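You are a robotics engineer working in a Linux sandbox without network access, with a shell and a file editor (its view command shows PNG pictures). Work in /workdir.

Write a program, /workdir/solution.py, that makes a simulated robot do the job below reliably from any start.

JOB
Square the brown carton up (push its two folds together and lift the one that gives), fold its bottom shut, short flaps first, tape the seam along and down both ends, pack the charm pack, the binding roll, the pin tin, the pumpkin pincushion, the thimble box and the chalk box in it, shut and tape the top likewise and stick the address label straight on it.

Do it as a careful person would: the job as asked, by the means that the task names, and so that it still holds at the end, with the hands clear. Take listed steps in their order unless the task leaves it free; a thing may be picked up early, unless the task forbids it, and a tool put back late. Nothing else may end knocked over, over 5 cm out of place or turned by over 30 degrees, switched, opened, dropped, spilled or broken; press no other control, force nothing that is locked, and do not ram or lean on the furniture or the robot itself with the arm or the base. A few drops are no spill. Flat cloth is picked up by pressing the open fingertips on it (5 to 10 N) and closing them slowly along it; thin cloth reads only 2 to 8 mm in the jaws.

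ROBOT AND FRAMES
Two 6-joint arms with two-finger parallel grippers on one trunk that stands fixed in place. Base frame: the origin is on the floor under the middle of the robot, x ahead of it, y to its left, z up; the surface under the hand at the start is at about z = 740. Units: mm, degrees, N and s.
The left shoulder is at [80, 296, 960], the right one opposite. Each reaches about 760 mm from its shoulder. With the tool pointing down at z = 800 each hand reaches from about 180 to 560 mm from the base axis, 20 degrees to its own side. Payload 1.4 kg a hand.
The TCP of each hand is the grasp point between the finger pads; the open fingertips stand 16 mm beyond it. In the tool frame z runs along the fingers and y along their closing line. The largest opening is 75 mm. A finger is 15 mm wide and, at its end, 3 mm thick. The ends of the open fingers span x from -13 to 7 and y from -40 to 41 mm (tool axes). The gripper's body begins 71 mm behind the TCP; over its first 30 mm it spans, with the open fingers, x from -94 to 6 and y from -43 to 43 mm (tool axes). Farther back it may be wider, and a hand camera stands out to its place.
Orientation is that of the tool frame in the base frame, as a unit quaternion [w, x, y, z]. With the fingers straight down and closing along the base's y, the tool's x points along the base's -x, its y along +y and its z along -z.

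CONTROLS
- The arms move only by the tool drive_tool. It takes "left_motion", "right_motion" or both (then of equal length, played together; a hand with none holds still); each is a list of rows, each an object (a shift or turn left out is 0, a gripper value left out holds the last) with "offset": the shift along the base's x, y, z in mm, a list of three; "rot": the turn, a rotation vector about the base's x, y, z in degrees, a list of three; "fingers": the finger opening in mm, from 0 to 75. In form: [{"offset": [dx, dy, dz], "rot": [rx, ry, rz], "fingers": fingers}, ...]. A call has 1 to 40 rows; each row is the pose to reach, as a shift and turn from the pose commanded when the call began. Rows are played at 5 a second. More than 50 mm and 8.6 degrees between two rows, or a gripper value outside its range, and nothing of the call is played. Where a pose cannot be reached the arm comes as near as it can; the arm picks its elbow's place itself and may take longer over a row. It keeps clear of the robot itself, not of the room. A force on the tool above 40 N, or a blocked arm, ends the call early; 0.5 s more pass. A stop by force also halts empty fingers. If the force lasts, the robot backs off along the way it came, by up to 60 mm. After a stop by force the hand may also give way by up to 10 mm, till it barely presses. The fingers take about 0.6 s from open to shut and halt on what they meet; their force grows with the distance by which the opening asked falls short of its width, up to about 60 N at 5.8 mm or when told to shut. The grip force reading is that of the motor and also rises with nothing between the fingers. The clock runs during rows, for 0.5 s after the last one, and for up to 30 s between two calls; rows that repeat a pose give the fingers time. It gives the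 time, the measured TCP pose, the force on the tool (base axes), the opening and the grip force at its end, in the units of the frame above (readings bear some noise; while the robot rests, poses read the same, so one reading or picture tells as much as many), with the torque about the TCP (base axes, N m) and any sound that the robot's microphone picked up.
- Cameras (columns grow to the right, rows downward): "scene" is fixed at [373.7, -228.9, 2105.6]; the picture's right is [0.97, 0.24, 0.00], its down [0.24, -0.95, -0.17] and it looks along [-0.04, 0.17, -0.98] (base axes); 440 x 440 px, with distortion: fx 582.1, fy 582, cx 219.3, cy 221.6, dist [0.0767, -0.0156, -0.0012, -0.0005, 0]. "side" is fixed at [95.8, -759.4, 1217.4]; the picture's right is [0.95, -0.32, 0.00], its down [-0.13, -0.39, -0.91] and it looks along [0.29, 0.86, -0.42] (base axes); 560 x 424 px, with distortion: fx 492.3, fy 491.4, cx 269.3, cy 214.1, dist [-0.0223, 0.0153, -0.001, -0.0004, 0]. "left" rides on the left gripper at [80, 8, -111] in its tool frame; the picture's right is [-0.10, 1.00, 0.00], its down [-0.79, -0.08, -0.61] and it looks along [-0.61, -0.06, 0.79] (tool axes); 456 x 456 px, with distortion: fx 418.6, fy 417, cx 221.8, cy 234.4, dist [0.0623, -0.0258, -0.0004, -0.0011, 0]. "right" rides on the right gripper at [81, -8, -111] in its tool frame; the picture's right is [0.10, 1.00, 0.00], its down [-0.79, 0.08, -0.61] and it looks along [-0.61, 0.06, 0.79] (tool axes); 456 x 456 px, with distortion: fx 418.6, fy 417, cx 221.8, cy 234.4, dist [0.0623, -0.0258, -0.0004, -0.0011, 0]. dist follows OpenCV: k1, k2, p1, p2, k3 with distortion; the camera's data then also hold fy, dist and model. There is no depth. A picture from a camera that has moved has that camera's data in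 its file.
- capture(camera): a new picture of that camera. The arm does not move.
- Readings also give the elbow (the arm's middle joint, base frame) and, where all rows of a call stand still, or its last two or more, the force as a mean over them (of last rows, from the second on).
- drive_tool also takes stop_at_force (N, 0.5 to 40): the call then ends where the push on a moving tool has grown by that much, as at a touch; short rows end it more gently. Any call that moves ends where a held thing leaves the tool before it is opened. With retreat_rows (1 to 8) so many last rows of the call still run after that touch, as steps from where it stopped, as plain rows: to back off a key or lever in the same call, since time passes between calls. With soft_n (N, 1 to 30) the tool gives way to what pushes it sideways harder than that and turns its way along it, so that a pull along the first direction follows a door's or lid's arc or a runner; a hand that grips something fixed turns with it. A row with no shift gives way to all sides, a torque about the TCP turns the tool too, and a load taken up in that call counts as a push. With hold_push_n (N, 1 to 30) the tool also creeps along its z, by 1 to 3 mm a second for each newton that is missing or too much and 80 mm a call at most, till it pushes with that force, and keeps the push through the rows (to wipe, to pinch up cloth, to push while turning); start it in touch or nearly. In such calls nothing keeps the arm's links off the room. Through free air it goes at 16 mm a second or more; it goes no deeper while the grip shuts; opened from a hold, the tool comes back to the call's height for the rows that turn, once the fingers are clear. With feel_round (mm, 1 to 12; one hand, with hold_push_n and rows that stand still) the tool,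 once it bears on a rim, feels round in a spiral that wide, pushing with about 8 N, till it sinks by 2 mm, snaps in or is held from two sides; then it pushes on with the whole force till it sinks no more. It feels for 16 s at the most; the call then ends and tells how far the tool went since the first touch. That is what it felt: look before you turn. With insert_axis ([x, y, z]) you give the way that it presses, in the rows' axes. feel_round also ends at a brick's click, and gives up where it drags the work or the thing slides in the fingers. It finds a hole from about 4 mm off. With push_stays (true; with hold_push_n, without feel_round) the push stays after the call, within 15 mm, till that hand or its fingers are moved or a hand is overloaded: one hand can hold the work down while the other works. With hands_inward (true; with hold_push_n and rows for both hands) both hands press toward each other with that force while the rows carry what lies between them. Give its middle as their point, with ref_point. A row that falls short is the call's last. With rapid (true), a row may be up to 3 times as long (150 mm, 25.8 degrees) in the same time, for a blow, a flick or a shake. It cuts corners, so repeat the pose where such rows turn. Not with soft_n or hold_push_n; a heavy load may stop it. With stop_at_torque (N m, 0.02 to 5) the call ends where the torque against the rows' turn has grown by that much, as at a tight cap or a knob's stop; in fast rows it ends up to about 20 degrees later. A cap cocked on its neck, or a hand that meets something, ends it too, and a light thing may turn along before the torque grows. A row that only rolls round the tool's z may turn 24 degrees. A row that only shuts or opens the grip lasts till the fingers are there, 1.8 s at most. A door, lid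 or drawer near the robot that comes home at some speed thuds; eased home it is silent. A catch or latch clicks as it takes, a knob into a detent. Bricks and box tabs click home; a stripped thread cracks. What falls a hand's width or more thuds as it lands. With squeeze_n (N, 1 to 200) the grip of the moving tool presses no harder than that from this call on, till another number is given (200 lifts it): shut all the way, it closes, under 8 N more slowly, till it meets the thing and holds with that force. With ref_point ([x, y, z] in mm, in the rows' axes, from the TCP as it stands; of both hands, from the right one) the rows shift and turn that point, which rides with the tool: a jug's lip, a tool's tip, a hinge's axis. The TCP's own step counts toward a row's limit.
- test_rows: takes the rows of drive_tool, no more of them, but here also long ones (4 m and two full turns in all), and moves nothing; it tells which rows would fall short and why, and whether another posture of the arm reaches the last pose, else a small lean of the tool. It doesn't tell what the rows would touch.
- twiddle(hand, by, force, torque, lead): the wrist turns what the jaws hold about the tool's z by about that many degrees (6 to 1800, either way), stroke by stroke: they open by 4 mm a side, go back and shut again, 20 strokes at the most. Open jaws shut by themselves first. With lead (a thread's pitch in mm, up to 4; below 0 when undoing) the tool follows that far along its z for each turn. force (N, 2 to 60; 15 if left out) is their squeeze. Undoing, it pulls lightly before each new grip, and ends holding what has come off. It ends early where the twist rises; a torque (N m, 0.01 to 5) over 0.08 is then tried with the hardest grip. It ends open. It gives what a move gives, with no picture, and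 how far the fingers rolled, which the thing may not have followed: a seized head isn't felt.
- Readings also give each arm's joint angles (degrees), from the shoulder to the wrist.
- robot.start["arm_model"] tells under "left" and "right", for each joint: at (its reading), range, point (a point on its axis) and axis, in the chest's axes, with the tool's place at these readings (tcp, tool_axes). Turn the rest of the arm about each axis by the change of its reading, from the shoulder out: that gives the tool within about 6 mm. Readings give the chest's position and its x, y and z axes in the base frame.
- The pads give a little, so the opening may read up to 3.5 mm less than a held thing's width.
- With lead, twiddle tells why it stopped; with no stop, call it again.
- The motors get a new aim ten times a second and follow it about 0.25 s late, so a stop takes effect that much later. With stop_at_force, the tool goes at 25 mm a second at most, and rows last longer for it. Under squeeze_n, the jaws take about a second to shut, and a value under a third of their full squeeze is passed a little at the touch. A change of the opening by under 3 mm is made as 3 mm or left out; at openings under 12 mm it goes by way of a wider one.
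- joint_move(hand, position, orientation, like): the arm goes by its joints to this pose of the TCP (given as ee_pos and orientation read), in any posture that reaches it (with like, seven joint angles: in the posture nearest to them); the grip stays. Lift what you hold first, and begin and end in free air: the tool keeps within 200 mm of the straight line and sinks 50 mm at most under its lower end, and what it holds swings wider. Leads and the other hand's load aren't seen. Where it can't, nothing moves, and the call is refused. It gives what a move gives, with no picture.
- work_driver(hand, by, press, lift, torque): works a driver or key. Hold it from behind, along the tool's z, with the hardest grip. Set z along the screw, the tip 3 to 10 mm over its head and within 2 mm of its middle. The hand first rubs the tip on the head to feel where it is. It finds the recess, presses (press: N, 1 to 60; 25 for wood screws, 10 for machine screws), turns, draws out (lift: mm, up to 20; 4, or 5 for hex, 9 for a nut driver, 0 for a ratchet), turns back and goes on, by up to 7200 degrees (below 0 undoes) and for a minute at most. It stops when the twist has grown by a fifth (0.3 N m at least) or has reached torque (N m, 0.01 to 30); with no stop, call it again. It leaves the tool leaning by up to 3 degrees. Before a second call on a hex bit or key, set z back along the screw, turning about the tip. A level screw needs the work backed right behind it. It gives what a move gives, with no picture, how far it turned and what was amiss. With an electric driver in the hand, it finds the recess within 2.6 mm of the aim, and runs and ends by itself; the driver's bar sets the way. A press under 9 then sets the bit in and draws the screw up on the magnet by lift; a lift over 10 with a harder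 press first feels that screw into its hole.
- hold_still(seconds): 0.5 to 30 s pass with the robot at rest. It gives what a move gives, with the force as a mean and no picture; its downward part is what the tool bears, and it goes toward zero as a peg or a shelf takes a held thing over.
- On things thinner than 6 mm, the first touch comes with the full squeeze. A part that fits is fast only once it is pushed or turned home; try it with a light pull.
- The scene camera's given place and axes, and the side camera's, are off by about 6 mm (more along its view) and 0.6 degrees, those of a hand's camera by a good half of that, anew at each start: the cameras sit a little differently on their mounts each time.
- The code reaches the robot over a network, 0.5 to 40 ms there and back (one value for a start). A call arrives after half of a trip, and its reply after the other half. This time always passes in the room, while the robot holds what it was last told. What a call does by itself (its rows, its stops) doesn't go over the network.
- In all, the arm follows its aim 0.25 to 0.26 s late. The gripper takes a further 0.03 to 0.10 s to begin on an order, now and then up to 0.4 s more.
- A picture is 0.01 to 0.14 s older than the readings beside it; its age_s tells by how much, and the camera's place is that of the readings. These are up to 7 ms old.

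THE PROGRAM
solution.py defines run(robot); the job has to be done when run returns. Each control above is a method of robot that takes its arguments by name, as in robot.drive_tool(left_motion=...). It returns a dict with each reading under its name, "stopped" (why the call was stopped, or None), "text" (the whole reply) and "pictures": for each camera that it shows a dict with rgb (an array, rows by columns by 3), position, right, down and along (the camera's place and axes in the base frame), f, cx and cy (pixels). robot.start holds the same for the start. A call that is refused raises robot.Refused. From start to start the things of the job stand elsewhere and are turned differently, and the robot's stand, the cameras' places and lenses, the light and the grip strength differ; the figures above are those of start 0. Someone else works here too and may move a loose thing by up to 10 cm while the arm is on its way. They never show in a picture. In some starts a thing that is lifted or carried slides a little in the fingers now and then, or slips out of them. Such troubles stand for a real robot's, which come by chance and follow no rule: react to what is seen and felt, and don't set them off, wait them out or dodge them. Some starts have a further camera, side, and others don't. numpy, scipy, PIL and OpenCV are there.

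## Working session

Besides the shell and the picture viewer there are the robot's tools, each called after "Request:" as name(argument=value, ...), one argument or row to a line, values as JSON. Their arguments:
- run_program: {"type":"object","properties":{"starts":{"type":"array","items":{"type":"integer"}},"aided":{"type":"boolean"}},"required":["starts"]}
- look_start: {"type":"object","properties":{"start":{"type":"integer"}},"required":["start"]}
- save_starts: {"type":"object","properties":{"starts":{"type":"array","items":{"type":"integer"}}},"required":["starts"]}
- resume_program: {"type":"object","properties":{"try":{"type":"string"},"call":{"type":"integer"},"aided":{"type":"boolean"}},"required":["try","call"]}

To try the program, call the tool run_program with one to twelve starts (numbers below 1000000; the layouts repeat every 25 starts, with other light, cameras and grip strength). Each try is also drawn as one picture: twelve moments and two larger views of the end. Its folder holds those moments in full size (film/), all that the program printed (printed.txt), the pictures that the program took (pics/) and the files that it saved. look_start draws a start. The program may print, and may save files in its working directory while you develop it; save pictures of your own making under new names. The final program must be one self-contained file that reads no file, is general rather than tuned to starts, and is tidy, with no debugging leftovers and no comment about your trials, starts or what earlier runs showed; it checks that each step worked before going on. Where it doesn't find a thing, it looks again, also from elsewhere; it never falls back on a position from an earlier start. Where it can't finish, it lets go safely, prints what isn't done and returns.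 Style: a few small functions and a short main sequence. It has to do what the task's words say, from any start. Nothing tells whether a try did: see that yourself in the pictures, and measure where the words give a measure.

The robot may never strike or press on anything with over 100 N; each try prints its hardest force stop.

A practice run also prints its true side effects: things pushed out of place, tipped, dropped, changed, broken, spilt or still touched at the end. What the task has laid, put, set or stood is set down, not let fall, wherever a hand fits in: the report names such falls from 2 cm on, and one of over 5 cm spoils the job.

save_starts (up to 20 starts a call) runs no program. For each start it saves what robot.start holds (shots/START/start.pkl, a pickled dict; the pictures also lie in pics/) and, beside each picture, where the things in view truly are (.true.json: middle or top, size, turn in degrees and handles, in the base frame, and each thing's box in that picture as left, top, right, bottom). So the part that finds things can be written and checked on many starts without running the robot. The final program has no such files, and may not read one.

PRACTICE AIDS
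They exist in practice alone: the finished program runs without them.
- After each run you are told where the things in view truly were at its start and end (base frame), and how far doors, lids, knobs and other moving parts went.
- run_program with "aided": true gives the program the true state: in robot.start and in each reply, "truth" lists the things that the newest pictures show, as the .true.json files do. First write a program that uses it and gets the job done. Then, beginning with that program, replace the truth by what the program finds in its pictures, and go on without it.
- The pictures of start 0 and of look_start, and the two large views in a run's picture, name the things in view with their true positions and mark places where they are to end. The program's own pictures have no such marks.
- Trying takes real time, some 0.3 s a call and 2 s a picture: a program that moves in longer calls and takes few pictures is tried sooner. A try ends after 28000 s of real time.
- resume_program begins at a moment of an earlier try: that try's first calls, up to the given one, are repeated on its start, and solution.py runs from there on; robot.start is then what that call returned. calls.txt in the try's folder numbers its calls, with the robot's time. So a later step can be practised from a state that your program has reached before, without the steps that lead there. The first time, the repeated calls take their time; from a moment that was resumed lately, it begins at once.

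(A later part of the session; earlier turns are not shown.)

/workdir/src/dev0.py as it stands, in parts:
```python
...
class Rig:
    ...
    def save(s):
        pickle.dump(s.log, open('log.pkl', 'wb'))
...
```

View /workdir/v/a.png

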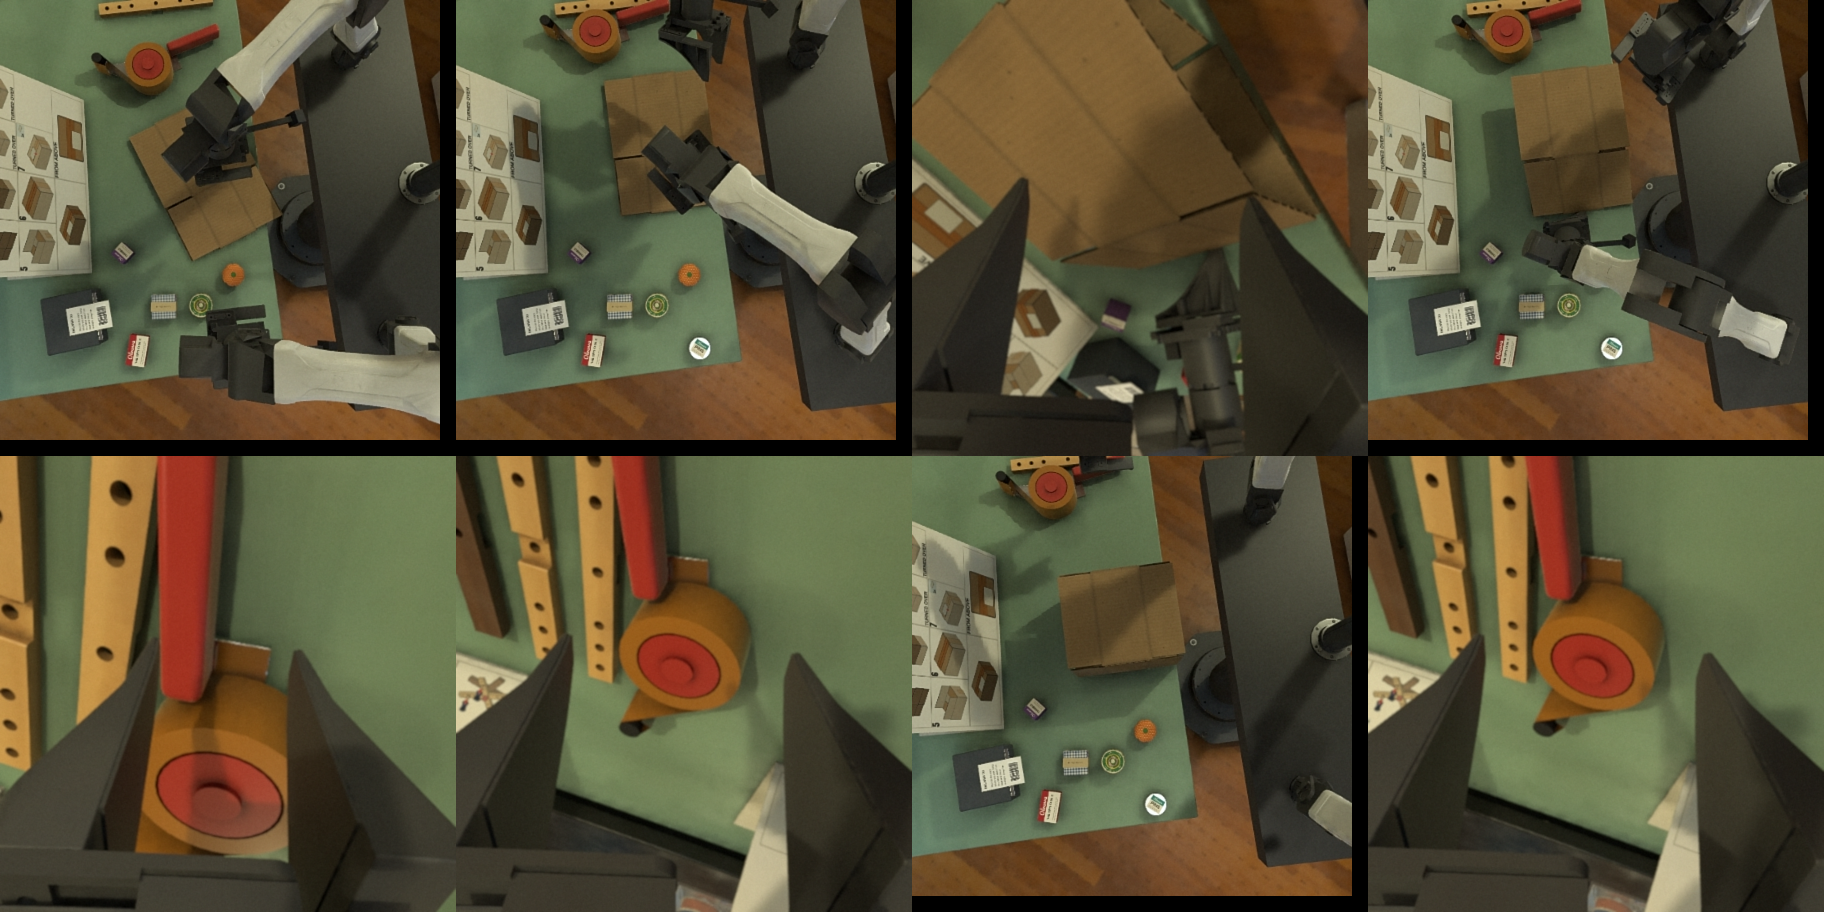

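View /workdir/runs/113_start241/film.png

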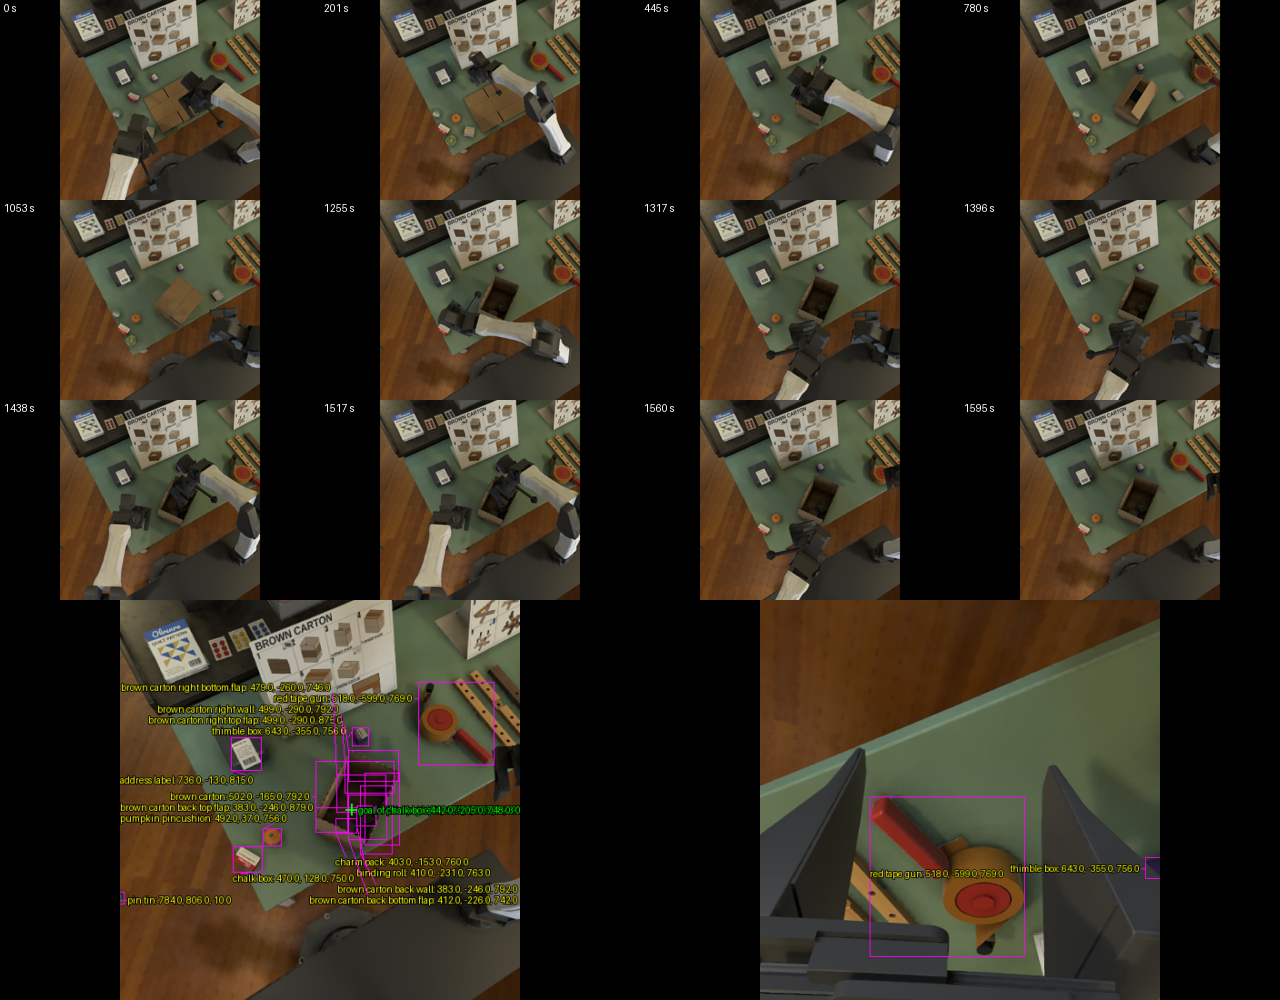

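```bash
cd /workdir && cat src/carton.py
```

```text
# ---------------------------------------------------------------- the carton

FAR, LEFT, NEAR, RIGHT = range(4)  # its walls and flaps; far and near are the long ones


@dataclasses.dataclass
class Carton:
    """The opened carton. Its rim frame lies in the end that is worked on: z out of it, x through the far wall."""
    rim: Pose
    skew: float = 0  # degrees out of square
    flaps: tuple = (0, 0, 0, 0)  # how far those at the rim are folded in
    foot: float = 0  # and those at the other end

    def but(self, **changes):
        return dataclasses.replace(self, **changes)

    def folded(self, angles):
        return self.but(flaps=[angles.get(k, angle) for k, angle in enumerate(self.flaps)])

    @property
    def height(self):
        return 104 + 68 * cos(self.foot)

    @property
    def stands(self):
        return self.rim.R[2, 2] > 0.9

    def hinge(self, k):
        """The frame on a flap's crease, with x outward."""
        s = 1 if k < 2 else -1
        if k % 2:
            return self.rim * upright((0, 102 * s, -4), 90 * k + self.skew)
        return self.rim * upright(72 * s * vec(cos(self.skew), sin(self.skew), 0), 90 * k)

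    def flap(self, k, angle):
        return self.hinge(k) * Pose(R=rotmat(-angle * Y))

    def blocks(self):
        blocks = []
        for k, angle in enumerate(self.flaps):
            hinge, wide, deep = self.hinge(k), (200, 140)[k % 2], (102, 94)[k % 2]
            blocks += [Block(hinge * Pose(-deep / 2 * Z), (4, wide + 4, deep)),
                       Block(hinge * Pose(R=rotmat(-angle * Y)) * Pose(35 * Z), (4, wide - 2, 70)),
                       Block(hinge * Pose(-deep * Z, rotmat(self.foot * Y)) * Pose(-35 * Z), (4, wide - 2, 70))]
        return blocks

    def changed(self, numbers):
        """The carton shifted and turned on the table, skewed, and with its flaps folded further."""
        x, y, yaw, skew, *folds = numbers
        middle = self.rim * (-51 * Z)
        sink = 72 * (cos(self.skew + skew) - cos(self.skew)) * self.rim.R[2, 0]
        rim = upright(middle + (x, y, sink), yaw) * (self.rim + -middle)
        return self.but(rim=rim, skew=self.skew + skew, flaps=np.add(self.flaps, folds).clip(-8, 95))

    def leaning(self, turn, lean):
        """Tool axes that lean from upright toward a heading in the rim frame."""
        return self.rim.R @ rotmat(turn * Z) @ rotmat(-lean * Y) @ DOWN


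def believe(g, carton, *doubts):
    g.carton, g.doubts, g.things["carton"] = carton, doubts, carton.blocks()
    return carton


def track(g, *guesses, hands=SIDE, skew=4, bent=(), trust=0.03):
    """Fits each guess at the carton to new pictures, with the flaps that may be bent; gives the best, with some trust in the first."""
    believe(g, *guesses)
    views = []
    for turn, wide, least in ((0, 40, 0.38), (45, 80, 0.3), (-45, 60, 0.25)):
        views += look(g, np.mean(solids(g.things["carton"]), (0, 1)), hands, turn, 450)
        hidden, fits = solids(g.blocks("carton")), []
        for carton in guesses:
            for spread, grain in (((wide, wide, wide / 3, skew, 0, 0, 0, 0), 3), ((5, 5, 3, skew / 2, *10 * np.isin(range(4), bent)), 0.8)):
                numbers, contrast = fit(views, card, lambda n: solids(carton.changed(n).blocks()), np.zeros(8), spread, hidden, grain)
                carton = carton.changed(numbers)
            fits.append((contrast - trust * len(fits), carton))
        contrast, carton = max(fits, key=lambda pair: pair[0])
        state(g, "track %s skew %.0f flaps %s %s" % (DEV.off(carton), carton.skew, np.round(carton.flaps), ["%.2f" % f[0] for f in fits]))
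        if contrast > least:
            return believe(g, carton)
    raise Failed("the carton is not to be seen")


def tube(flat, angle):
    """The carton that lies where the flat one did, with its short walls raised by an angle."""
    return Carton(flat * Pose((-51, 70 - 72 * cos(angle), 2 + 72 * sin(angle)), rotmat(-90 * Y)), angle - 90)


def work_spot(g):
    """The place on the table where both hands can best work on the carton, with its seam toward the left shoulder."""
    fixed = clearance(g, g.blocks("carton", "gun", *GOODS), brink=44)
    gun = bulk("gun", g.homes["gun"]) if "gun" in g.homes else g.things["gun"]
    handy = 3 * np.minimum(fixed, 138) + 1.5 * np.minimum(clearance(g, gun, brink=200), 135) - away((446, -190))
    place = GRID.reshape(-1, 3)[handy.argmax()]
    return upright(place, heading(shoulder("left") - place) - 94)


def work_space(g):
    """The room that the carton takes as it is stood up and turned over."""
    return [Block(g.spot * Pose(40 * Z), (220, 235, 80))]


# ---------------------------------------------------------------- squaring up

def at_folds(flat, x, lift=0, height=7):
    """The hands at the two folds of the flat carton, the right one on its arc as that fold rises by an angle."""
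    left = tip(vec(x, 173, 3.5), rotmat(-39 * X) @ DOWN)
    radius = np.interp(lift, (30, 60), (140, 132))
    right = tip(vec(x, -36 - radius * cos(lift), height + 1.5 + radius * sin(lift)), axes(vec(0, 0.15, -1), Y))
    return dict(left=flat * left, right=flat * right)


def astride(flat, angle):
    """The right hand with its fingers 50 mm apart, one on either side of the raised fold."""
    lean = min(30, 87 - angle / 2)
    slope = min(90 - angle, lean)
    fold = vec(0, -30 - 144 * cos(angle), 5 + 144 * sin(angle))
    beside = 25 * vec(0, cos(lean) + 2 * sin(lean) * sin(slope) / cos(slope), -sin(lean))
    return flat * tip(fold + beside, rotmat(lean * X) @ rotmat(-28 * Y) @ DOWN)


def swept(flat, there):
    """The room that the flat carton takes as it slides to another place, is folded over to the left there and is tipped up."""
    slide = [block for share in (1, 0.6, 0.3) for block in bulk("carton", flat.toward(there, share)) if there is not flat]
    folding = Block(there * Pose(172 * Y, rotmat(27 * X)) * Pose((0, 70, 40)), (242, 140, 80))
    tipping = Block(there * Pose((121, 75, 0), rotmat(-40 * Y)) * Pose((72, 0, 10)), (150, 214, 20))
    return [*slide, folding, tipping]


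def plan_squaring(g, flat, reluctance):
    """Where the flat carton is to lie, given a reluctance to move it, where along its folds the hands are to push, and a rating."""
    fixed = g.blocks("carton", *GOODS)
    crowding = np.clip(apart(g.things["carton"], fixed) - 8, -8, 0)

    def slack(there, x):
        yield ((there * (70 * Y))[0] - 340) / 5
        yield 50 * on_table(g, there * vec((-60, -170, 0), (-60, 185, 0))) - 30
        for lift in (0, 90):
            for hand, pose in at_folds(there, x, lift).items():
                yield room(g.arms[hand], pose + there.R @ (0, 8 * SIDE[hand], 2), 10, fixed)
        *slide, folding, _ = swept(flat, there)
        yield from (apart([block], fixed) - crowding for block in slide)
        yield apart(g.things["label"], [folding]) + 5

    def rate(option):
        cost, there, x = option
        yield 12 - cost / 50
        yield from (spare * (2.5 if there is flat else 1) for spare in slack(there, x))
        blocks = swept(flat, there)
        yield 12 - cost / 50 - len(in_way(g, blocks)) - np.interp(apart(blocks[-1:], fixed), (-40, -10, 5), (14, 6, 0))
        if there is not flat:
            yield sliding(g, flat, there, fixed)[1]

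    places = [placed(numbers) for numbers in itertools.product(range(340, 521, 15), range(-330, -59, 10), range(-8, 21, 4))]
    moves = [(0, flat)] + [(reluctance + np.dot(flat.gap(there), (0.4, 1.5)), there) for there in places]
    options = sorted(((cost + abs(x), there, x) for cost, there in moves for x in (0, -30)), key=lambda option: option[0])
    (_, there, x), rating = best(options, rate)
    log("squaring", np.round(there.p - flat.p)[:2], there.gap(flat)[1], x, rating)
    return there, x, rating


def still_there(g, flat):
    """Makes sure, with the hands over it, that the flat carton has not been moved."""
    views, hidden = [View(g, name) for name in ("scene", *SIDE)], solids(g.blocks("carton"))
    moved, contrast = fit(views, card, lambda n: flat * (FLAT(n) - TABLE * Z), np.zeros(3), (15, 15, 5), hidden, 1.5)
    log("still", moved, "%.2f" % contrast)
    check(norm(moved) < 14 and contrast > 0.12, "the carton has been moved")


def pull(way):
    """The push of fingertips that slide the flat carton along a way."""
    return 8 * (0.45 * unit(way[-2].p - way[-3].p) - Z)


def sliding(g, flat, there, blocks):
    """The way of each hand as they slide the flat carton to another place, and how well the two keep clear."""
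    def rate(arm, others, option):
        number, way = option
        yield 15 - number / 12
        for pose, other in zip(way, others):
            yield room(arm, pose, 50, blocks, g.things["carton"], other)
        yield off_body(arm, arm.command(way[-2], pull(way))) + 2

    ways, worst, others = {}, np.inf, [None] * 8
    for hand, s in SIDE.items():
        tracks = [[flat.toward(there, share) * vec(x, s * y, 11 - s) for share in np.linspace(0, 1, 6)]
                  for y in (110, 70) for x in (-30, -70, 20)]
        options = [[tip(p, attitudes(hand, p, [lean], [turn], [turn])[0]) for p in (track[0] + 40 * Z, *track, track[-1] + 40 * Z)]
                   for lean in (15, 25, 0, 35, 45) for turn in (0, 30, -30) for track in tracks]
        (_, ways[hand]), rating = best(enumerate(options), functools.partial(rate, g.arms[hand], others))
        worst, others = min(worst, rating), [arm_balls(g.arms[hand], pose, 50) for pose in ways[hand]]
    return ways, worst


def drag(g, flat, there):
    """Slides the flat carton along the table under the open fingertips of both hands."""
    ways, rating = sliding(g, flat, there, g.blocks("carton"))
    log("drag", rating)
    check(rating > -3, "the hands have no room to slide the carton")
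    for hand, way in ways.items():
        travel(g, hand, way[0], 50)
    still_there(g, flat)
    g.move(speed=80, **{hand: way[1] for hand, way in ways.items()})
    g.move(push=dict.fromkeys(SIDE, -8 * Z), **{hand: way[1] for hand, way in ways.items()})
    g.move(speed=40, push={hand: pull(way) for hand, way in ways.items()}, **{hand: way[1:-1] for hand, way in ways.items()})
    harder = {hand: arm.push + 0.2 * arm.lag.clip(-20, 20) * (X + Y) for hand, arm in g.arms.items()}
    g.move(push=harder, left=g.left.goal, right=g.right.goal)
    state(g, "dragged %s %s" % (np.round(g.left.lag), np.round(g.right.lag)))
    g.move(speed=80, **{hand: [g.arms[hand].pose, way[-1]] for hand, way in ways.items()})
    g.left.idle = g.right.idle = True


def raise_fold(g, flat, x, height):
    """Pushes the two folds together and lifts the right one; tells whether it gives, and then the left hand stays at its fold."""
    across, start = flat.R[:, 1], at_folds(flat, x, 0, height)

    def squeeze(force, *angles):
        g.move(speed=45, push=dict(left=-force * across - (4 + force / 12) * Z, right=force * across),
               left=start["left"], right=[at_folds(flat, x, angle, height)["right"] for angle in angles])
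        state(g, "fold %d %.0f" % (angles[-1], g.right.lag @ across))
        return -32 < g.right.lag @ across < 12

    for hand, s in SIDE.items():
        travel(g, hand, start[hand] + 8 * s * across + 70 * Z, 20 * (hand == "right"))
    still_there(g, flat)
    g.move(speed=80, **{hand: start[hand] + 8 * s * across + 8 * Z for hand, s in SIDE.items()})
    push = dict(left=-2 * Z, right=g.right.lag * Z / g.right.give(Z))
    g.move(speed=30, push=push, **{hand: [start[hand] + 8 * s * across, start[hand]] for hand, s in SIDE.items()})
    if squeeze(6, 0) and squeeze(18, 0) and squeeze(18, 12):
        if squeeze(6, 20, 30, 45):
            squeeze(2, 60, 75, 90)
            squeeze(0.5, 70, 50)
            g.move(speed=80, right=[g.right.goal + -45 * across, g.right.goal + (60 * Z - 60 * across)])
            return True
        squeeze(6, 30, 12, 0)
    g.move(speed=80, **{hand: [g.arms[hand].pose + 8 * s * across + lift * Z for lift in (15, 70)] for hand, s in SIDE.items()})
    g.left.idle = g.right.idle = True
    return False


def move_gun_aside(g, flat):
    """Lays the gun further from the flat carton's right fold; tells whether there was room for that."""
    gun = whereabouts(g, "gun")
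    frames = [upright(gun.p + flat.R @ (0, -far, 0), heading(gun.R[:, 0]) + turn) for far in (90, 70, 50, 35) for turn in (0, -10, 10)]
    with contextlib.suppress(NoRoom):
        shift(g, "gun", [frame for frame in frames if apart(bulk("gun", frame), g.blocks("gun")) > 15])
        return True


def open_flat(g):
    """Opens the flat carton part of the way."""
    heights, reluctance = itertools.cycle((7, 5, 9, 4)), 50
    g.carton = None
    for _ in range(10):
        flat, g.spot = locate(g, "carton"), work_spot(g)
        there, x, rating = plan_squaring(g, flat, reluctance)
        if rating < 6 and "gun" not in g.homes and move_gun_aside(g, flat):
            continue
        check(rating > -3, "there is no room to square the carton up")
        if make_room(g, swept(flat, there) + work_space(g)):
            continue
        if there is not flat:
            drag(g, flat, there)
            note(g, "carton", there)
            reluctance += 100
        elif raise_fold(g, flat, x, next(heights)):
            return check(track(g, tube(flat, 45), tube(flat, 4), hands=["right"], skew=10).skew > -70, "the carton falls flat again")
    raise Failed("the carton does not open")


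def square_up(g):
    """Holds the raised fold so far past upright that the carton springs back to square."""
    carton = g.carton
    flat = carton.rim * tube(Pose(), carton.skew + 90).rim.inv()
    first, across = carton.skew + 90, flat.R[:, 1]
    travel(g, "right", astride(flat, first) * Pose(-50 * Z) + -12 * across, 50)
    g.move(speed=60, right=astride(flat, first) + -12 * across)
    g.play(dict(right=[(astride(flat, angle), 2.5 * across - np.interp(angle, (70, 100), (0, 6)) * Z)
                       for angle in np.linspace(first, 100, 12)]))
    g.move(push=dict(right=across - 8 * Z), right=astride(flat, 100), left=g.left.goal)
    state(g, "astride", True)
    g.move(left=[g.left.goal + (15 * across + 30 * Z), g.left.goal + (110 * across + 130 * Z)])
    park(g, "left")
    g.move(speed=60, push=dict(right=-4 * Z), right=[astride(flat, angle) for angle in (115, 130, 139)])
    g.wait(12)
    state(g, "over", True)
    g.move(speed=60, right=[astride(flat, 120), astride(flat, 100) + 40 * Z, astride(flat, 90) + 80 * Z])
    check(abs(track(g, tube(flat, 88), skew=10).skew) < 6, "the carton does not stay square")


# ---------------------------------------------------------------- folding the flaps

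def pinching(carton, k, along, R):
    """The grasp of a flap, in its own frame, by a hand that has these axes while the flap is upright."""
    return carton.flap(k, 0).inv() * tip(carton.flap(k, 0) * vec(0, along, 46 + carton.flaps[k] / 8), R)


def take_flap(g, hand, k, along, R):
    """Grips a flap, to work on it at its crease; gives the hand's pose for any angle of it."""
    carton, arm = g.carton, g.arms[hand]
    grasp = pinching(carton, k, along, R)
    pose = carton.flap(k, carton.flaps[k]) * grasp
    travel(g, hand, pose * Pose(-45 * Z), 45 - carton.flaps[k] / 5)
    g.move(speed=80, **{hand: pose})
    g.grip(rows=4, squeeze=35, **{hand: 0})
    check(1 < arm.width < 6, "the flap is not in the fingers")
    arm.point = grasp.inv() * (along * Y)
    return lambda angle: carton.flap(k, angle) * grasp


def leave_flap(g, hand):
    arm = g.arms[hand]
    g.move(**{hand: arm.pose})
    g.grip(**{hand: 28})
    arm.point = FINGERTIPS
    g.move(speed=80, **{hand: arm.goal * Pose(-55 * Z)})


def bring_back(g):
    """Slides the standing carton back to the work spot by a long flap, if it has strayed; gives the carton."""
    carton = g.carton
    there = carton.but(rim=g.spot + carton.height * Z)
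    if np.all(carton.rim.gap(there.rim) < vec(24, 8)) or min(carton.flaps[::2]) > 65:
        return carton

    def rate(option):
        hand, k, along, R = option
        for each, out in itertools.product((carton, there), (0, 45)):
            pose = each.flap(k, each.flaps[k]) * pinching(carton, k, along, R) * Pose(-out * Z)
            yield room(g.arms[hand], pose, 45, g.blocks("carton"), np.delete(each.blocks(), 3 * k + 1).tolist())

    options = [(hand, k, s * along * (1 - k), carton.leaning(-90 * s, lean)) for hand, s in SIDE.items() for k in (FAR, NEAR)
               for along, lean in ((0, 0), (30, 20), (45, 35), (70, 52), (82, 66), (82, 74)) if lean < 40 or carton.flaps[2 - int(s)] > 60]
    (hand, k, *hold), rating = best(options, rate)
    log("bring back", *carton.rim.gap(there.rim), hand, k, hold[0], rating)
    if rating < 2 and np.all(carton.rim.gap(there.rim) < vec(34, 11)):
        return carton
    check(rating > -4, "no hand can fetch the carton back")
    held = take_flap(g, hand, k, *hold)
    g.move(speed=50, **{hand: there.rim * carton.rim.inv() * held(carton.flaps[k]) + 2 * Z})
    leave_flap(g, hand)
    return track(g, there)


def fold_short_flap(g, k):
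    """Bends a short flap in by the right hand's grip, then pushes it past level with the upper finger till its crease has set."""
    carton, s = bring_back(g), 2 - k
    if carton.flaps[k] > 60:
        return
    held = take_flap(g, "right", k, 20 * s, carton.leaning(carton.skew, 20))

    def pressing(angle, width=48):
        R = held(np.interp(angle, (52, 75, 126), (52, 40, 14))).R
        return tip(carton.flap(k, angle) * vec(2, 20 * s, 47), R) * Pose(-width / 2 * s * Y)

    g.move(spin=25, push=dict(right=-3 * Z), right=[held(angle) for angle in np.linspace(carton.flaps[k], 52, 4)])
    believe(g, carton.folded({k: 25}))
    g.right.point = FINGERTIPS + 24 * s * Y
    g.move(push=dict(right=-6 * Z), right=held(52))
    state(g, "bent", True)
    for angle, width, force in ((55, 32, 6), (70, 48, 4)):
        g.move(push=dict(right=-force * Z), fingers=dict(right=width), right=pressing(angle, width))
    state(g, "opened", True)
    for angle in (85, 100, 112, 125):
        g.lead("right", [pressing(angle)], [-unit(carton.flap(k, angle).R[:, 0] + 2 * Z)])
        state(g, "crease %d %.0f" % (angle, norm(g.right.push)), angle > 120)
        if norm(g.right.push) < 12:
            believe(g, carton.folded({k: 50}))
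    check(g.carton.flaps[k] > 25, "the short flap jams")
    g.wait(12)
    g.move(speed=60, right=[pressing(112), pressing(85), pressing(85) + 75 * Z])
    g.right.point = FINGERTIPS
    check(track(g, carton.folded({k: 72}), carton.folded({k: 10}), trust=0.07).flaps[k] > 60, "the short flap does not stay folded")


def bridge(g):
    """Holds both short flaps down under the backs of the right fingers; gives the pose from which the hand came."""
    carton, keel = g.carton, vec(-52, 0, -13)
    above, *pressing = (Pose(carton.rim * vec(-4, 0, height), rotmat(-15 * carton.rim.R[:, 1]) @ carton.leaning(-90, lean)) * Pose(-keel)
                        for height, lean in ((80, -24), (25, -35), (10, -35), (-4, -35)))
    travel(g, "right", above, 0)
    g.right.point = keel
    g.lead("right", pressing, near=3)
    state(g, "bridge %.0f" % norm(g.right.push), True)
    return above


def fold_long_flap(g, k):
    """Bends a long flap in by the left hand's grip, over the short ones, and holds it till its crease has set."""
    carton = bring_back(g)
    above = bridge(g) if max(carton.flaps[::2]) < 25 else None
    held = take_flap(g, "left", k, 82 * (1 - k), carton.leaning(-90, 72 if k == FAR else 66))

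    def wrist_up(angle):
        """The hand on the flap, with its wrist raised where it would otherwise be aimed at the robot's body."""
        poses = [tip(held(angle) * FINGERTIPS, rotmat(rise * carton.rim.R[:, 0]) @ held(angle).R) for rise in range(0, 19, 3)]
        return max(poses, key=lambda pose: min(4, g.left.margin(pose), off_body(g.left, g.left.command(pose, -8 * Z))))

    g.move(spin=25, push=dict(left=-8 * Z), left=[held(angle) for angle in np.linspace(carton.flaps[k], 38, 3)])
    believe(g, carton.folded({k: 20}))
    state(g, "half", True)
    check(g.left.width < 9, "the long flap jams on the short ones")
    if above:
        g.move(speed=80, right=above)
        g.right.point, g.right.idle = FINGERTIPS, True
    g.move(spin=25, push=dict(left=-8 * Z), left=[wrist_up(53), wrist_up(66), wrist_up(79)])
    state(g, "bent w%d" % g.left.width, True)
    g.wait(15)
    g.move(push=dict(left=-3 * Z), left=[wrist_up(62), held(45)])
    leave_flap(g, "left")
    check(track(g, carton.folded({k: 43}), bent=[k]).flaps[k] > 30, "the long flap does not stay folded")


# ---------------------------------------------------------------- standing up and turning over

def lay_down(g):
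    """Clamps the taped carton between the open left fingers and the right fingertips, and turns it onto its far wall."""
    if g.carton.foot:
        return
    carton, ground, hub = g.carton, g.spot * upright(-20 * X, -12), Pose((-20, 0, -52))
    hubs = [carton.rim * hub]
    hubs += [ground * Pose((a / 3, 0, 121 * cos(a) + 94 * sin(a) + 3 * sin(2 * a)), rotmat(a * Y)) for a in range(0, 91, 15)]
    turning = [carton.but(rim=frame * hub.inv()).blocks() for frame in hubs]
    choices = dict(left=[(12 - pitch / 2, rotmat(spin * Y) @ axes(-Y, -Z) @ rotmat(pitch * Y))
                         for spin in range(-75, 31, 15) for pitch in range(0, 21, 5)],
                   right=[(12 * R[:, 2] @ ground.R[:, 1], R)
                          for R in attitudes("right", ground.p, range(32, 91, 8), range(0, 121, 8), range(-105, 106, 15))])

    def way(hand, R):
        stations = [(hubs[0], 135), *((frame, 105) for frame in hubs), (hubs[-1], 135)]
        return [tip(frame * (SIDE[hand] * y * Y), frame.R @ R if hand == "left" else R) for frame, y in stations]

    def rate(hand, option):
        yield option[0]
        for pose, blocks in zip(way(hand, option[1]), [turning[0], *turning, turning[-1]]):
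            yield room(g.arms[hand], pose, 70 * (hand == "left"), g.blocks("carton"), blocks)

    ways = {}
    for hand in SIDE:
        (_, R), rating = best(choices[hand], functools.partial(rate, hand))
        log("flank", _, np.round((R if hand == "left" else ground.R.T @ R)[1] * 10), rating)
        check(rating > -3, "there is no room beside the carton")
        ways[hand] = way(hand, R)
        travel(g, hand, ways[hand][0], 70 * (hand == "left"))
    lying = Carton(hubs[-1] * hub.inv() * Pose(-104 * Z, rotmat(180 * Y)), foot=90)
    believe(g, carton, lying)
    g.move(speed=40, **{hand: poses[1] for hand, poses in ways.items()})
    for force, first, last in ((4, 1, 3), (8, 2, 6), (8, 6, -1)):
        push = {hand: -force * s * ground.R[:, 1] for hand, s in SIDE.items()}
        g.move(speed=40, spin=20, push=push, **{hand: poses[first:last] for hand, poses in ways.items()})
        state(g, "rolled", True)
    g.move(speed=60, **{hand: poses[-2:] for hand, poses in ways.items()})
    check(track(g, lying, carton, skew=0).foot, "the carton has not rolled over")


def stand_up(g):
    """Raises the lying carton by its upper flap and stands it on the work spot."""
    if g.carton.stands:
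        return
    carton, body = g.carton, Pose((74, 0, g.carton.height))
    standing = carton.but(rim=g.spot + carton.height * Z)
    start, end = carton.rim * (Pose(R=rotmat(-90 * Y)) * body).inv(), g.spot * Pose(-74 * X)

    def way(pitch, slant, camera):
        R = axes(vec(0, sin(slant), -cos(slant)), camera * vec(0, cos(slant), sin(slant)))

        def hold(ground, tilt, deep=28, ahead=0, below=25):
            """The hand on the flap of the tilted carton, by how deep in and how far below it the lower finger is."""
            edge = ground * Pose(R=rotmat((tilt - 90) * Y)) * body * Pose((72, 0, 70))
            return edge * Pose((-below, 0, -deep), rotmat(ahead * Y)) * tip(25 * X, R)

        return [hold(start, 0, -30, pitch, 12), hold(start, 0, 13, pitch, 16), hold(start, pitch / 2, 21, pitch / 2, 2), hold(start, pitch),
                *(hold(start.toward(end, s) + 32 * Z, pitch + (72 - pitch) * s) for s in (0, 0.33, 0.67, 1)), hold(end + Z, 72),
                hold(end, 90, 30, -18, 29), hold(end, 90, -15, -18, 29)]

    def rate(option):
        hand, pitch, slant, camera = option
        yield 20 - abs(slant) / 8 - (pitch - 30) / 2
        for k, pose in enumerate(way(pitch, slant, camera)):
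            yield room(g.arms[hand], pose, 50, g.blocks("carton"), carton.blocks()[3:] if k < 2 else ())

    (hand, *choice), rating = best(itertools.product(SIDE, (30, 40, 50), range(-70, 71, 10), (1, -1)), rate)
    poses = way(*choice)
    log("stand", hand[0], *choice, rating)
    check(rating > -4, "no hand can raise the carton")
    park(g, OTHER[hand])
    travel(g, hand, poses[0], 50)
    g.move(speed=60, **{hand: poses[1:4]})
    g.grip(rows=4, squeeze=30, **{hand: 0})
    state(g, "gripped", True)
    check(g.arms[hand].width > 1, "the flap is not in the fingers")
    believe(g, standing, carton)
    g.move(speed=80, **{hand: poses[4:9]})
    g.grip(**{hand: 35})
    g.move(speed=60, **{hand: poses[9:]})
    check(track(g, standing, carton).stands, "the carton does not stand")
```

```bash
cd /workdir && python3 - <<'E'
from PIL import Image, ImageDraw
import glob,os
def sheet(d,n,out,s=300,c=6):
    im=Image.new('RGB',(s*c,s*((len(n)+c-1)//c)))
    for k,f in enumerate(n):
        p=Image.open(d+f+'.png').resize((s,s)); ImageDraw.Draw(p).text((3,3),f,fill=(255,255,0)); im.paste(p,(s*(k%c),s*(k//c)))
    im.save(out)
sheet('runs/113_start249/pics/',['091_scene','139_scene','146_right','150_right','169_scene','174_scene'],'v/a.png')
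fs=sorted(os.path.basename(f)[:-4] for f in glob.glob('runs/113_start241/pics/*.png'))
fs=[f for f in fs if 540<int(f[:3])<612]
print(fs); sheet('runs/113_start241/pics/',fs[-24:],'v/b.png')
E
sed -n 535,585p runs/113_start241/calls.txt | tr '\n' ';'
```

```text
['541_right', '550_left', '551_scene', '560_scene', '562_left', '576_left', '580_right', '581_scene', '584_left', '585_scene', '588_left', '592_right', '593_scene', '596_left', '599_right', '600_scene', '604_left', '607_right', '608_scene', '611_right']
535 1229.4 s drive_tool;536 1230.4 s hold_still;537 1230.4 s capture;538 1234.5 s drive_tool;539 1235.2 s joint_move;540 1236.2 s hold_still;541 1236.2 s capture;542 1236.3 s capture;543 1241.4 s drive_tool;544 1242.4 s hold_still;545 1242.5 s capture;546 1242.5 s capture;547 1246.6 s drive_tool;548 1247.6 s hold_still;549 1247.6 s capture;550 1251.2 s drive_tool;551 1254.4 s drive_tool;552 1255.4 s hold_still;553 1255.4 s capture;554 1255.5 s capture;555 1259.5 s drive_tool;556 1260.5 s hold_still;557 1260.5 s capture;558 1262.1 s drive_tool;559 1263.1 s hold_still;560 1263.2 s capture;561 1263.2 s capture;562 1272.0 s drive_tool;563 1274.4 s drive_tool;564 1275.4 s hold_still;565 1275.4 s capture;566 1278.8 s drive_tool;567 1279.8 s hold_still;568 1279.8 s capture;569 1279.9 s capture;570 1286.2 s drive_tool;571 1287.2 s hold_still;572 1287.2 s capture;573 1287.3 s capture;574 1291.0 s drive_tool;575 1292.1 s drive_tool;576 1293.5 s drive_tool;577 1295.6 s drive_tool;578 1299.3 s drive_tool;579 1300.5 s drive_tool;580 1301.8 s drive_tool;581 1303.9 s drive_tool;582 1306.1 s drive_tool;583 1310.9 s drive_tool;584 1311.9 s hold_still;585 1311.9 s capture;
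```

View /workdir/v/a.png

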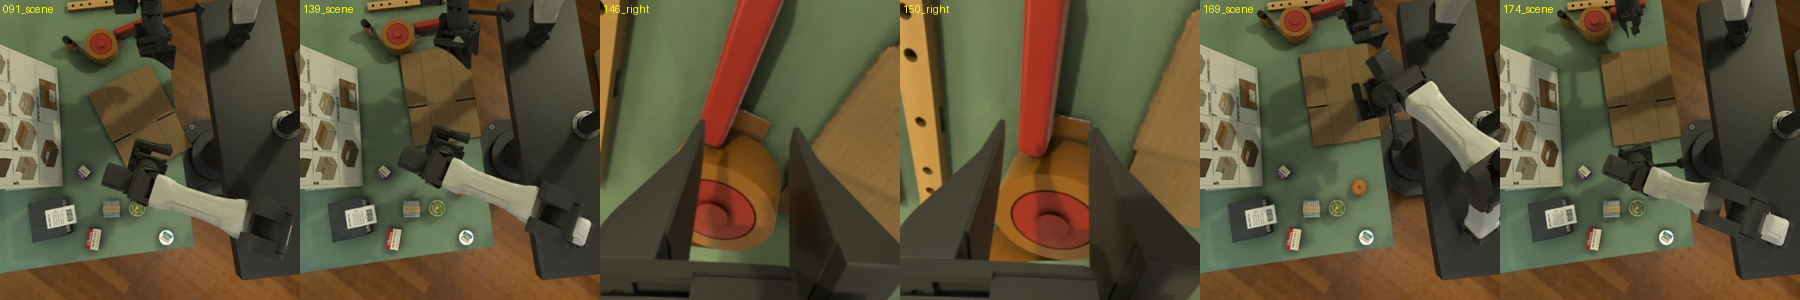

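View /workdir/v/b.png

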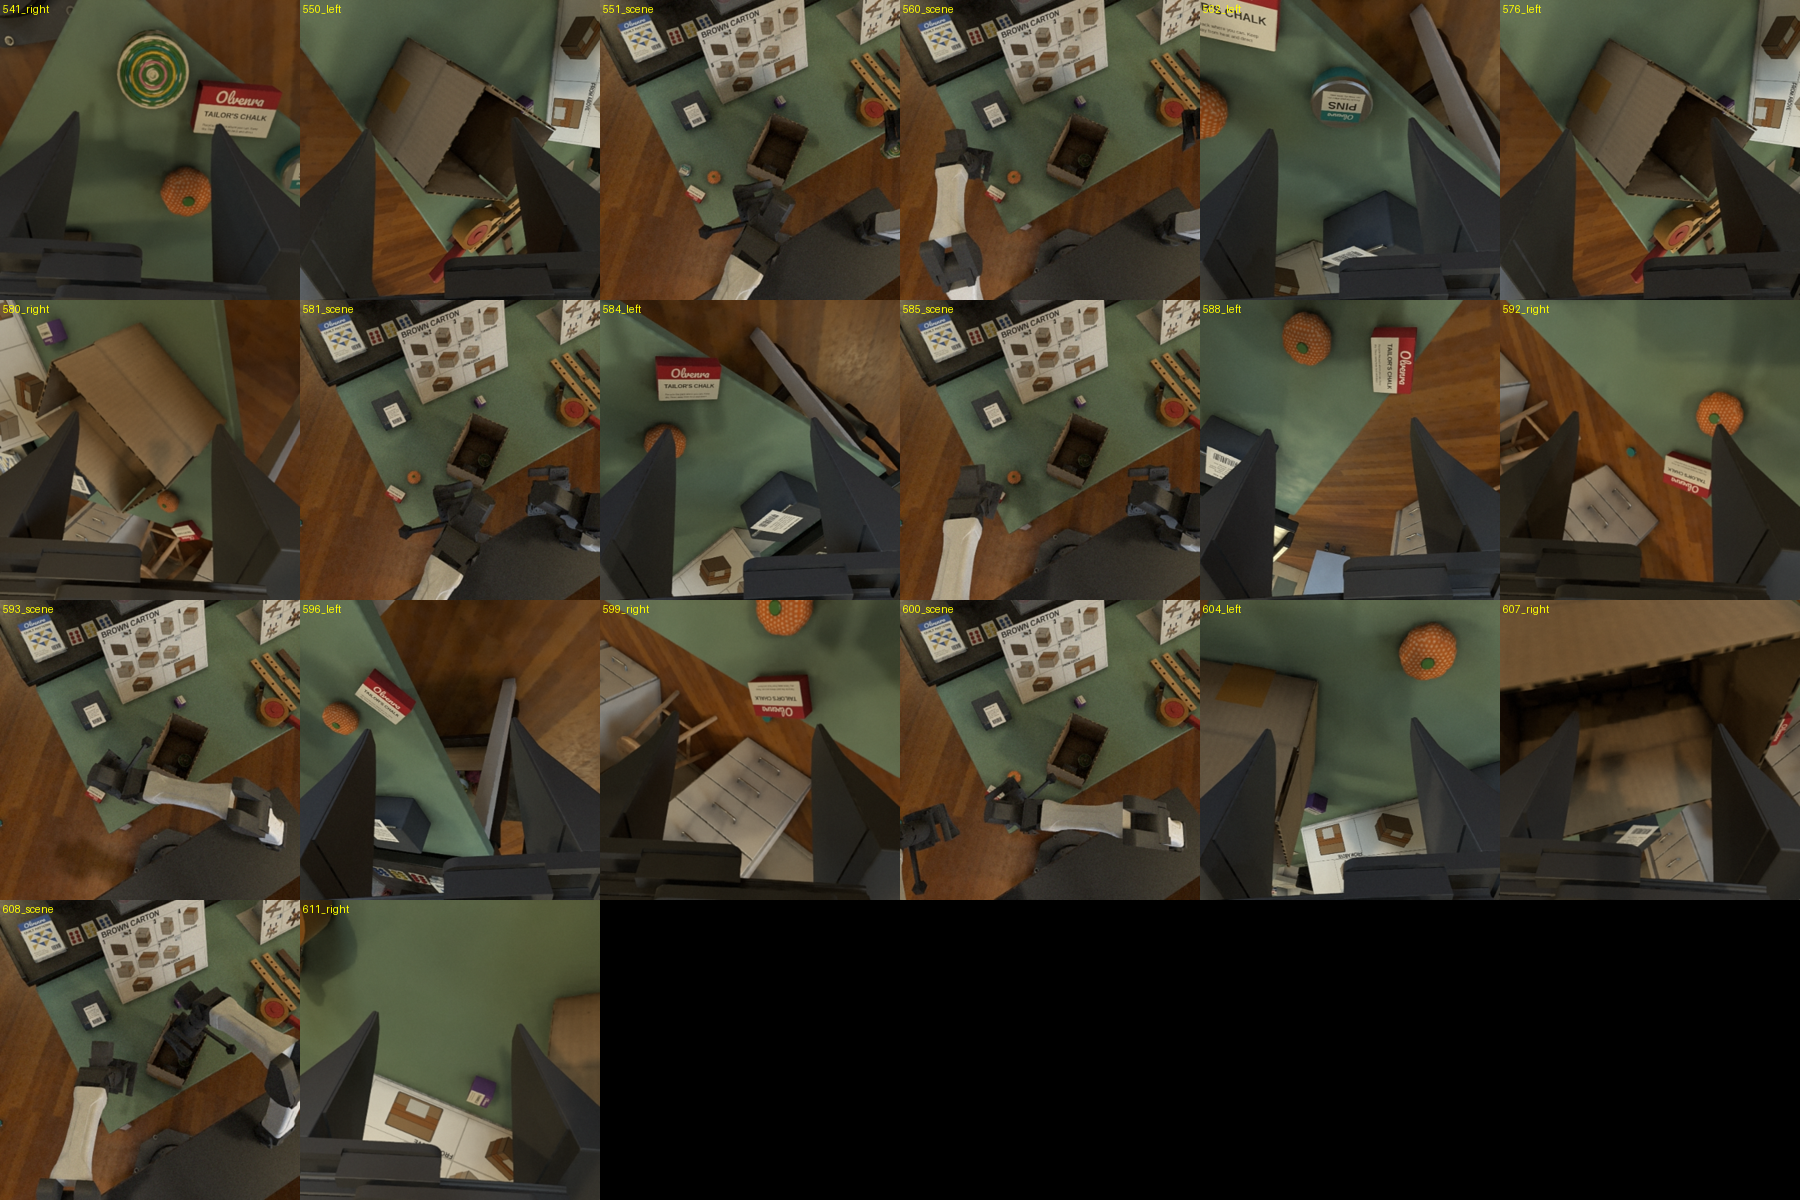

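```bash
cd /workdir && sed -n 512,540p runs/113_start241/calls.txt | tr '\n' ';'; cat src/sight.py | sed -n 1,140p; exp/go 'steps(g,0,3)'
```

```text
512 1168.7 s capture;513 1174.2 s drive_tool;514 1177.0 s drive_tool;515 1180.9 s drive_tool;516 1182.0 s drive_tool;517 1183.5 s drive_tool;518 1186.7 s drive_tool;519 1196.7 s drive_tool;520 1200.7 s drive_tool;521 1200.7 s capture;522 1201.7 s hold_still;523 1201.7 s capture;524 1203.8 s drive_tool;525 1205.5 s drive_tool;526 1206.9 s drive_tool;527 1210.4 s drive_tool;528 1214.1 s drive_tool;529 1215.3 s drive_tool;530 1216.4 s drive_tool;531 1217.9 s drive_tool;532 1220.0 s drive_tool;533 1223.8 s drive_tool;534 1224.5 s joint_move;535 1229.4 s drive_tool;536 1230.4 s hold_still;537 1230.4 s capture;538 1234.5 s drive_tool;539 1235.2 s joint_move;540 1236.2 s hold_still;

# ---------------------------------------------------------------- pictures

def disc(radius):
    return cv2.getStructuringElement(cv2.MORPH_ELLIPSE, (2 * radius + 1,) * 2)


class View:
    """A picture, with where its camera and the arms stood."""

    def __init__(self, g, name):
        if name in SIDE:
            g.wait(0.5)
        picture = g.robot.capture(camera=name)["pictures"][name]
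        self.name, self.rgb, self.greens = name, np.asarray(picture["rgb"], np.uint8), g.greens
        self.lens = np.array([[picture["f"], 0, picture["cx"]], [0, picture.get("fy", picture["f"]), picture["cy"]], [0, 0, 1]])
        self.dist = np.array(picture.get("dist", np.zeros(5)), float)
        axes_given = Rotation.from_matrix(np.column_stack([picture[k] for k in ("right", "down", "along")]))
        self.mount = (g.arms[name].read.inv() if name in SIDE else Pose()) * Pose(picture["position"], axes_given.as_matrix())
        self.stood = {hand: (arm.q, arm.width) for hand, arm in g.arms.items()}
        self.place(g)
        self.mask(g)

    def place(self, g):
        """Puts the camera where it truly is."""
        arm = g.arms.get(self.name)
        carrier, errors = (arm.true(self.stood[arm.name][0]), arm.errors[9:]) if arm else (Pose(), g.errors)
        self.pose = carrier * Pose(self.mount.p + errors[:3], rotmat(errors[3:]) @ self.mount.R)

    def mask(self, g):
        """Marks the pixels that the robot leaves in sight and that show the table, or the gun's handle beyond its edge."""
        free = np.ones(self.rgb.shape[:2], np.uint8)
        if g.table is not None:
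            rays = (self.rays(np.dstack(np.indices(free.shape)[::-1])) @ self.pose.R.T).reshape(*free.shape, 3)
            ground = self.pose.p + rays * (TABLE - self.pose.p[2]) / np.minimum(rays[..., 2:], -0.01)
            free = cv2.remap(cv2.erode(g.table, disc(3)), np.float32((ground - GRID[0, 0])[..., 1::-1] / 4), None, cv2.INTER_NEAREST)
            free |= self.outline([Block(block.pose, 2 * block.half + 50).corners for block in g.things.get("gun", [])[:1]])
        for hand, (q, width) in self.stood.items():
            points, radii = arm_balls(g.arms[hand], g.arms[hand].true(q), width)
            for pixel, radius, depth in zip(self.pixels(points), radii, (points - self.pose.p) @ self.pose.R[:, 2]):
                if depth > radius + 25:
                    spare = 4 if hand == self.name else 15
                    cv2.circle(free, pixel.astype(int), int(self.lens[0, 0] * (radius + spare) / depth), 0, -1)
        self.free = free > 0
        if self.name in SIDE:
            self.free[int(0.84 * len(free)):] = False

    def pixels(self, points):
        p = (np.asarray(points, float) - self.pose.p) @ self.pose.R
        xy = np.clip(p[..., :2] / np.maximum(p[..., 2:], 1), -20, 20)
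        r = np.minimum((xy * xy).sum(-1, keepdims=True), 1)
        k1, k2, p1, p2, k3 = self.dist
        xy = xy * (1 + r * (k1 + r * (k2 + r * k3)) + 2 * xy @ vec([p2], [p1])) + r * vec(p2, p1)
        return xy * self.lens.diagonal()[:2] + self.lens[:2, 2]

    def rays(self, pixels):
        """Directions through pixels, in the camera's axes."""
        xy = cv2.undistortPoints(np.asarray(pixels, float).reshape(-1, 1, 2), self.lens, self.dist).reshape(-1, 2)
        rays = np.column_stack([xy, np.ones(len(xy))])
        return rays / np.linalg.norm(rays, axis=1, keepdims=True)

    def tints(self):
        """For each pixel the logarithms of red and of blue over green, and of brightness."""
        light = np.log(cv2.GaussianBlur(self.rgb.astype(np.float32), (0, 0), 0.6) + 2)
        return np.dstack([light[..., ::2] - light[..., 1:2], light[..., 1]])

    def colours(self):
        """The tints less those of the table."""
        tints, table = self.tints(), self.greens[self.name]
        green = tints[(np.abs(tints - table) < (0.06, 0.12, 0.7)).all(2)]
        return tints - np.float32(np.median(green, 0) if len(green) > 2000 else table)

    def outline(self, solids, spare=0):
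        """The pixels that convex solids cover, and so many more round them."""
        covered = np.zeros(self.rgb.shape[:2], np.uint8)
        for solid in solids:
            cv2.fillConvexPoly(covered, cv2.convexHull(np.int32(self.pixels(solid) * 16)), 1, shift=4)
        return cv2.dilate(covered, disc(spare)) > 0

    def sample(self, image, points):
        """What an image laid over this picture holds at a grid of points."""
        return cv2.remap(image.astype(np.float32), self.pixels(points).astype(np.float32), None, cv2.INTER_LINEAR)

    def shows(self, points, hidden, spare=1):
        """Which of a grid of points are in sight past the robot and some solids."""
        return self.sample(self.free & ~self.outline(hidden, spare), points)


def look(g, point, hands=SIDE, turn=0, distance=380):
    """Pictures of a point from above and from the hands, each from its own side or from so many degrees further round."""
    views = []
    for hand in [hand for hand in hands if norm(point - shoulder(hand)) < 820]:
        arm, surroundings = g.arms[hand], (g.blocks(), (), partner(g, hand))
        lens, sight = vec(80, 0, -111), vec(-sin(30), 0, cos(30))
        wanted = rotmat((heading(point - shoulder(hand)) + turn - 12 * SIDE[hand]) * Z) @ vec(cos(48), 0, -sin(48))

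        def rate(pose):
            nearer = distance - norm(pose * lens - point)
            yield 25 - 16 * norm(pose.R @ sight - wanted) - nearer / 15 - norm(joints(hand, pose)[0] - arm.motors) / 40
            yield room(arm, pose, 75, *surroundings)

        options = [Pose(point - R @ (far * sight + lens), R)
                   for far in range(distance, 280, -50) for R in attitudes(hand, point, range(20, 96, 15))]
        travel(g, hand, best(options, rate)[0], None if len(arm.held) else 75)
        views.append(View(g, hand))
        arm.idle = True
    views.insert(0, View(g, "scene"))
    notice_moves(g, views)
    return views


def like(sample, tolerances):
    """A tone: it rates colours from 1 near a sample down to -1 beyond the tolerances."""
    return lambda colours: np.clip(2.5 * (1 - np.linalg.norm((colours - np.float32(sample)) / np.float32(tolerances), axis=2)), -1, 1)


GRID = np.dstack([*np.mgrid[100:1000:4.0, -900:500:4.0], np.full((225, 350), TABLE)])  # the table's plane


def spot(views, tone, shape, height, yaws, hidden=(), within=True):
    """Where on the table a shape stands out best in a tone, as x, y and yaw, and how well, up to 1."""
    total, count = -0.3, 0.3
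    for view in views:
        shown = view.shows(GRID + height * Z, hidden)
        total, count = total + shown * tone(view.sample(view.colours, GRID + height * Z)), count + shown
    ratings = []
    for yaw in yaws:
        stamp = np.zeros((111, 111), np.float32)
        for solid in shape((0, 0, yaw)):
            cv2.fillConvexPoly(stamp, cv2.convexHull(np.int32(solid[:, 1::-1] / 4 + 55.5)), 1)
        ring = cv2.dilate(stamp, disc(4)) - cv2.dilate(stamp, disc(1))
        ratings.append(np.where(within, cv2.filter2D(total / count, -1, stamp / stamp.sum() - ring / ring.sum()) / 2, -1))
    k, i, j = np.unravel_index(np.argmax(ratings), np.shape(ratings))
    return vec(*GRID[i, j, :2], yaws[k]), ratings[k][i, j]


class Pane:
    """The part of a picture round some solids, as a tone at an even scale."""
```

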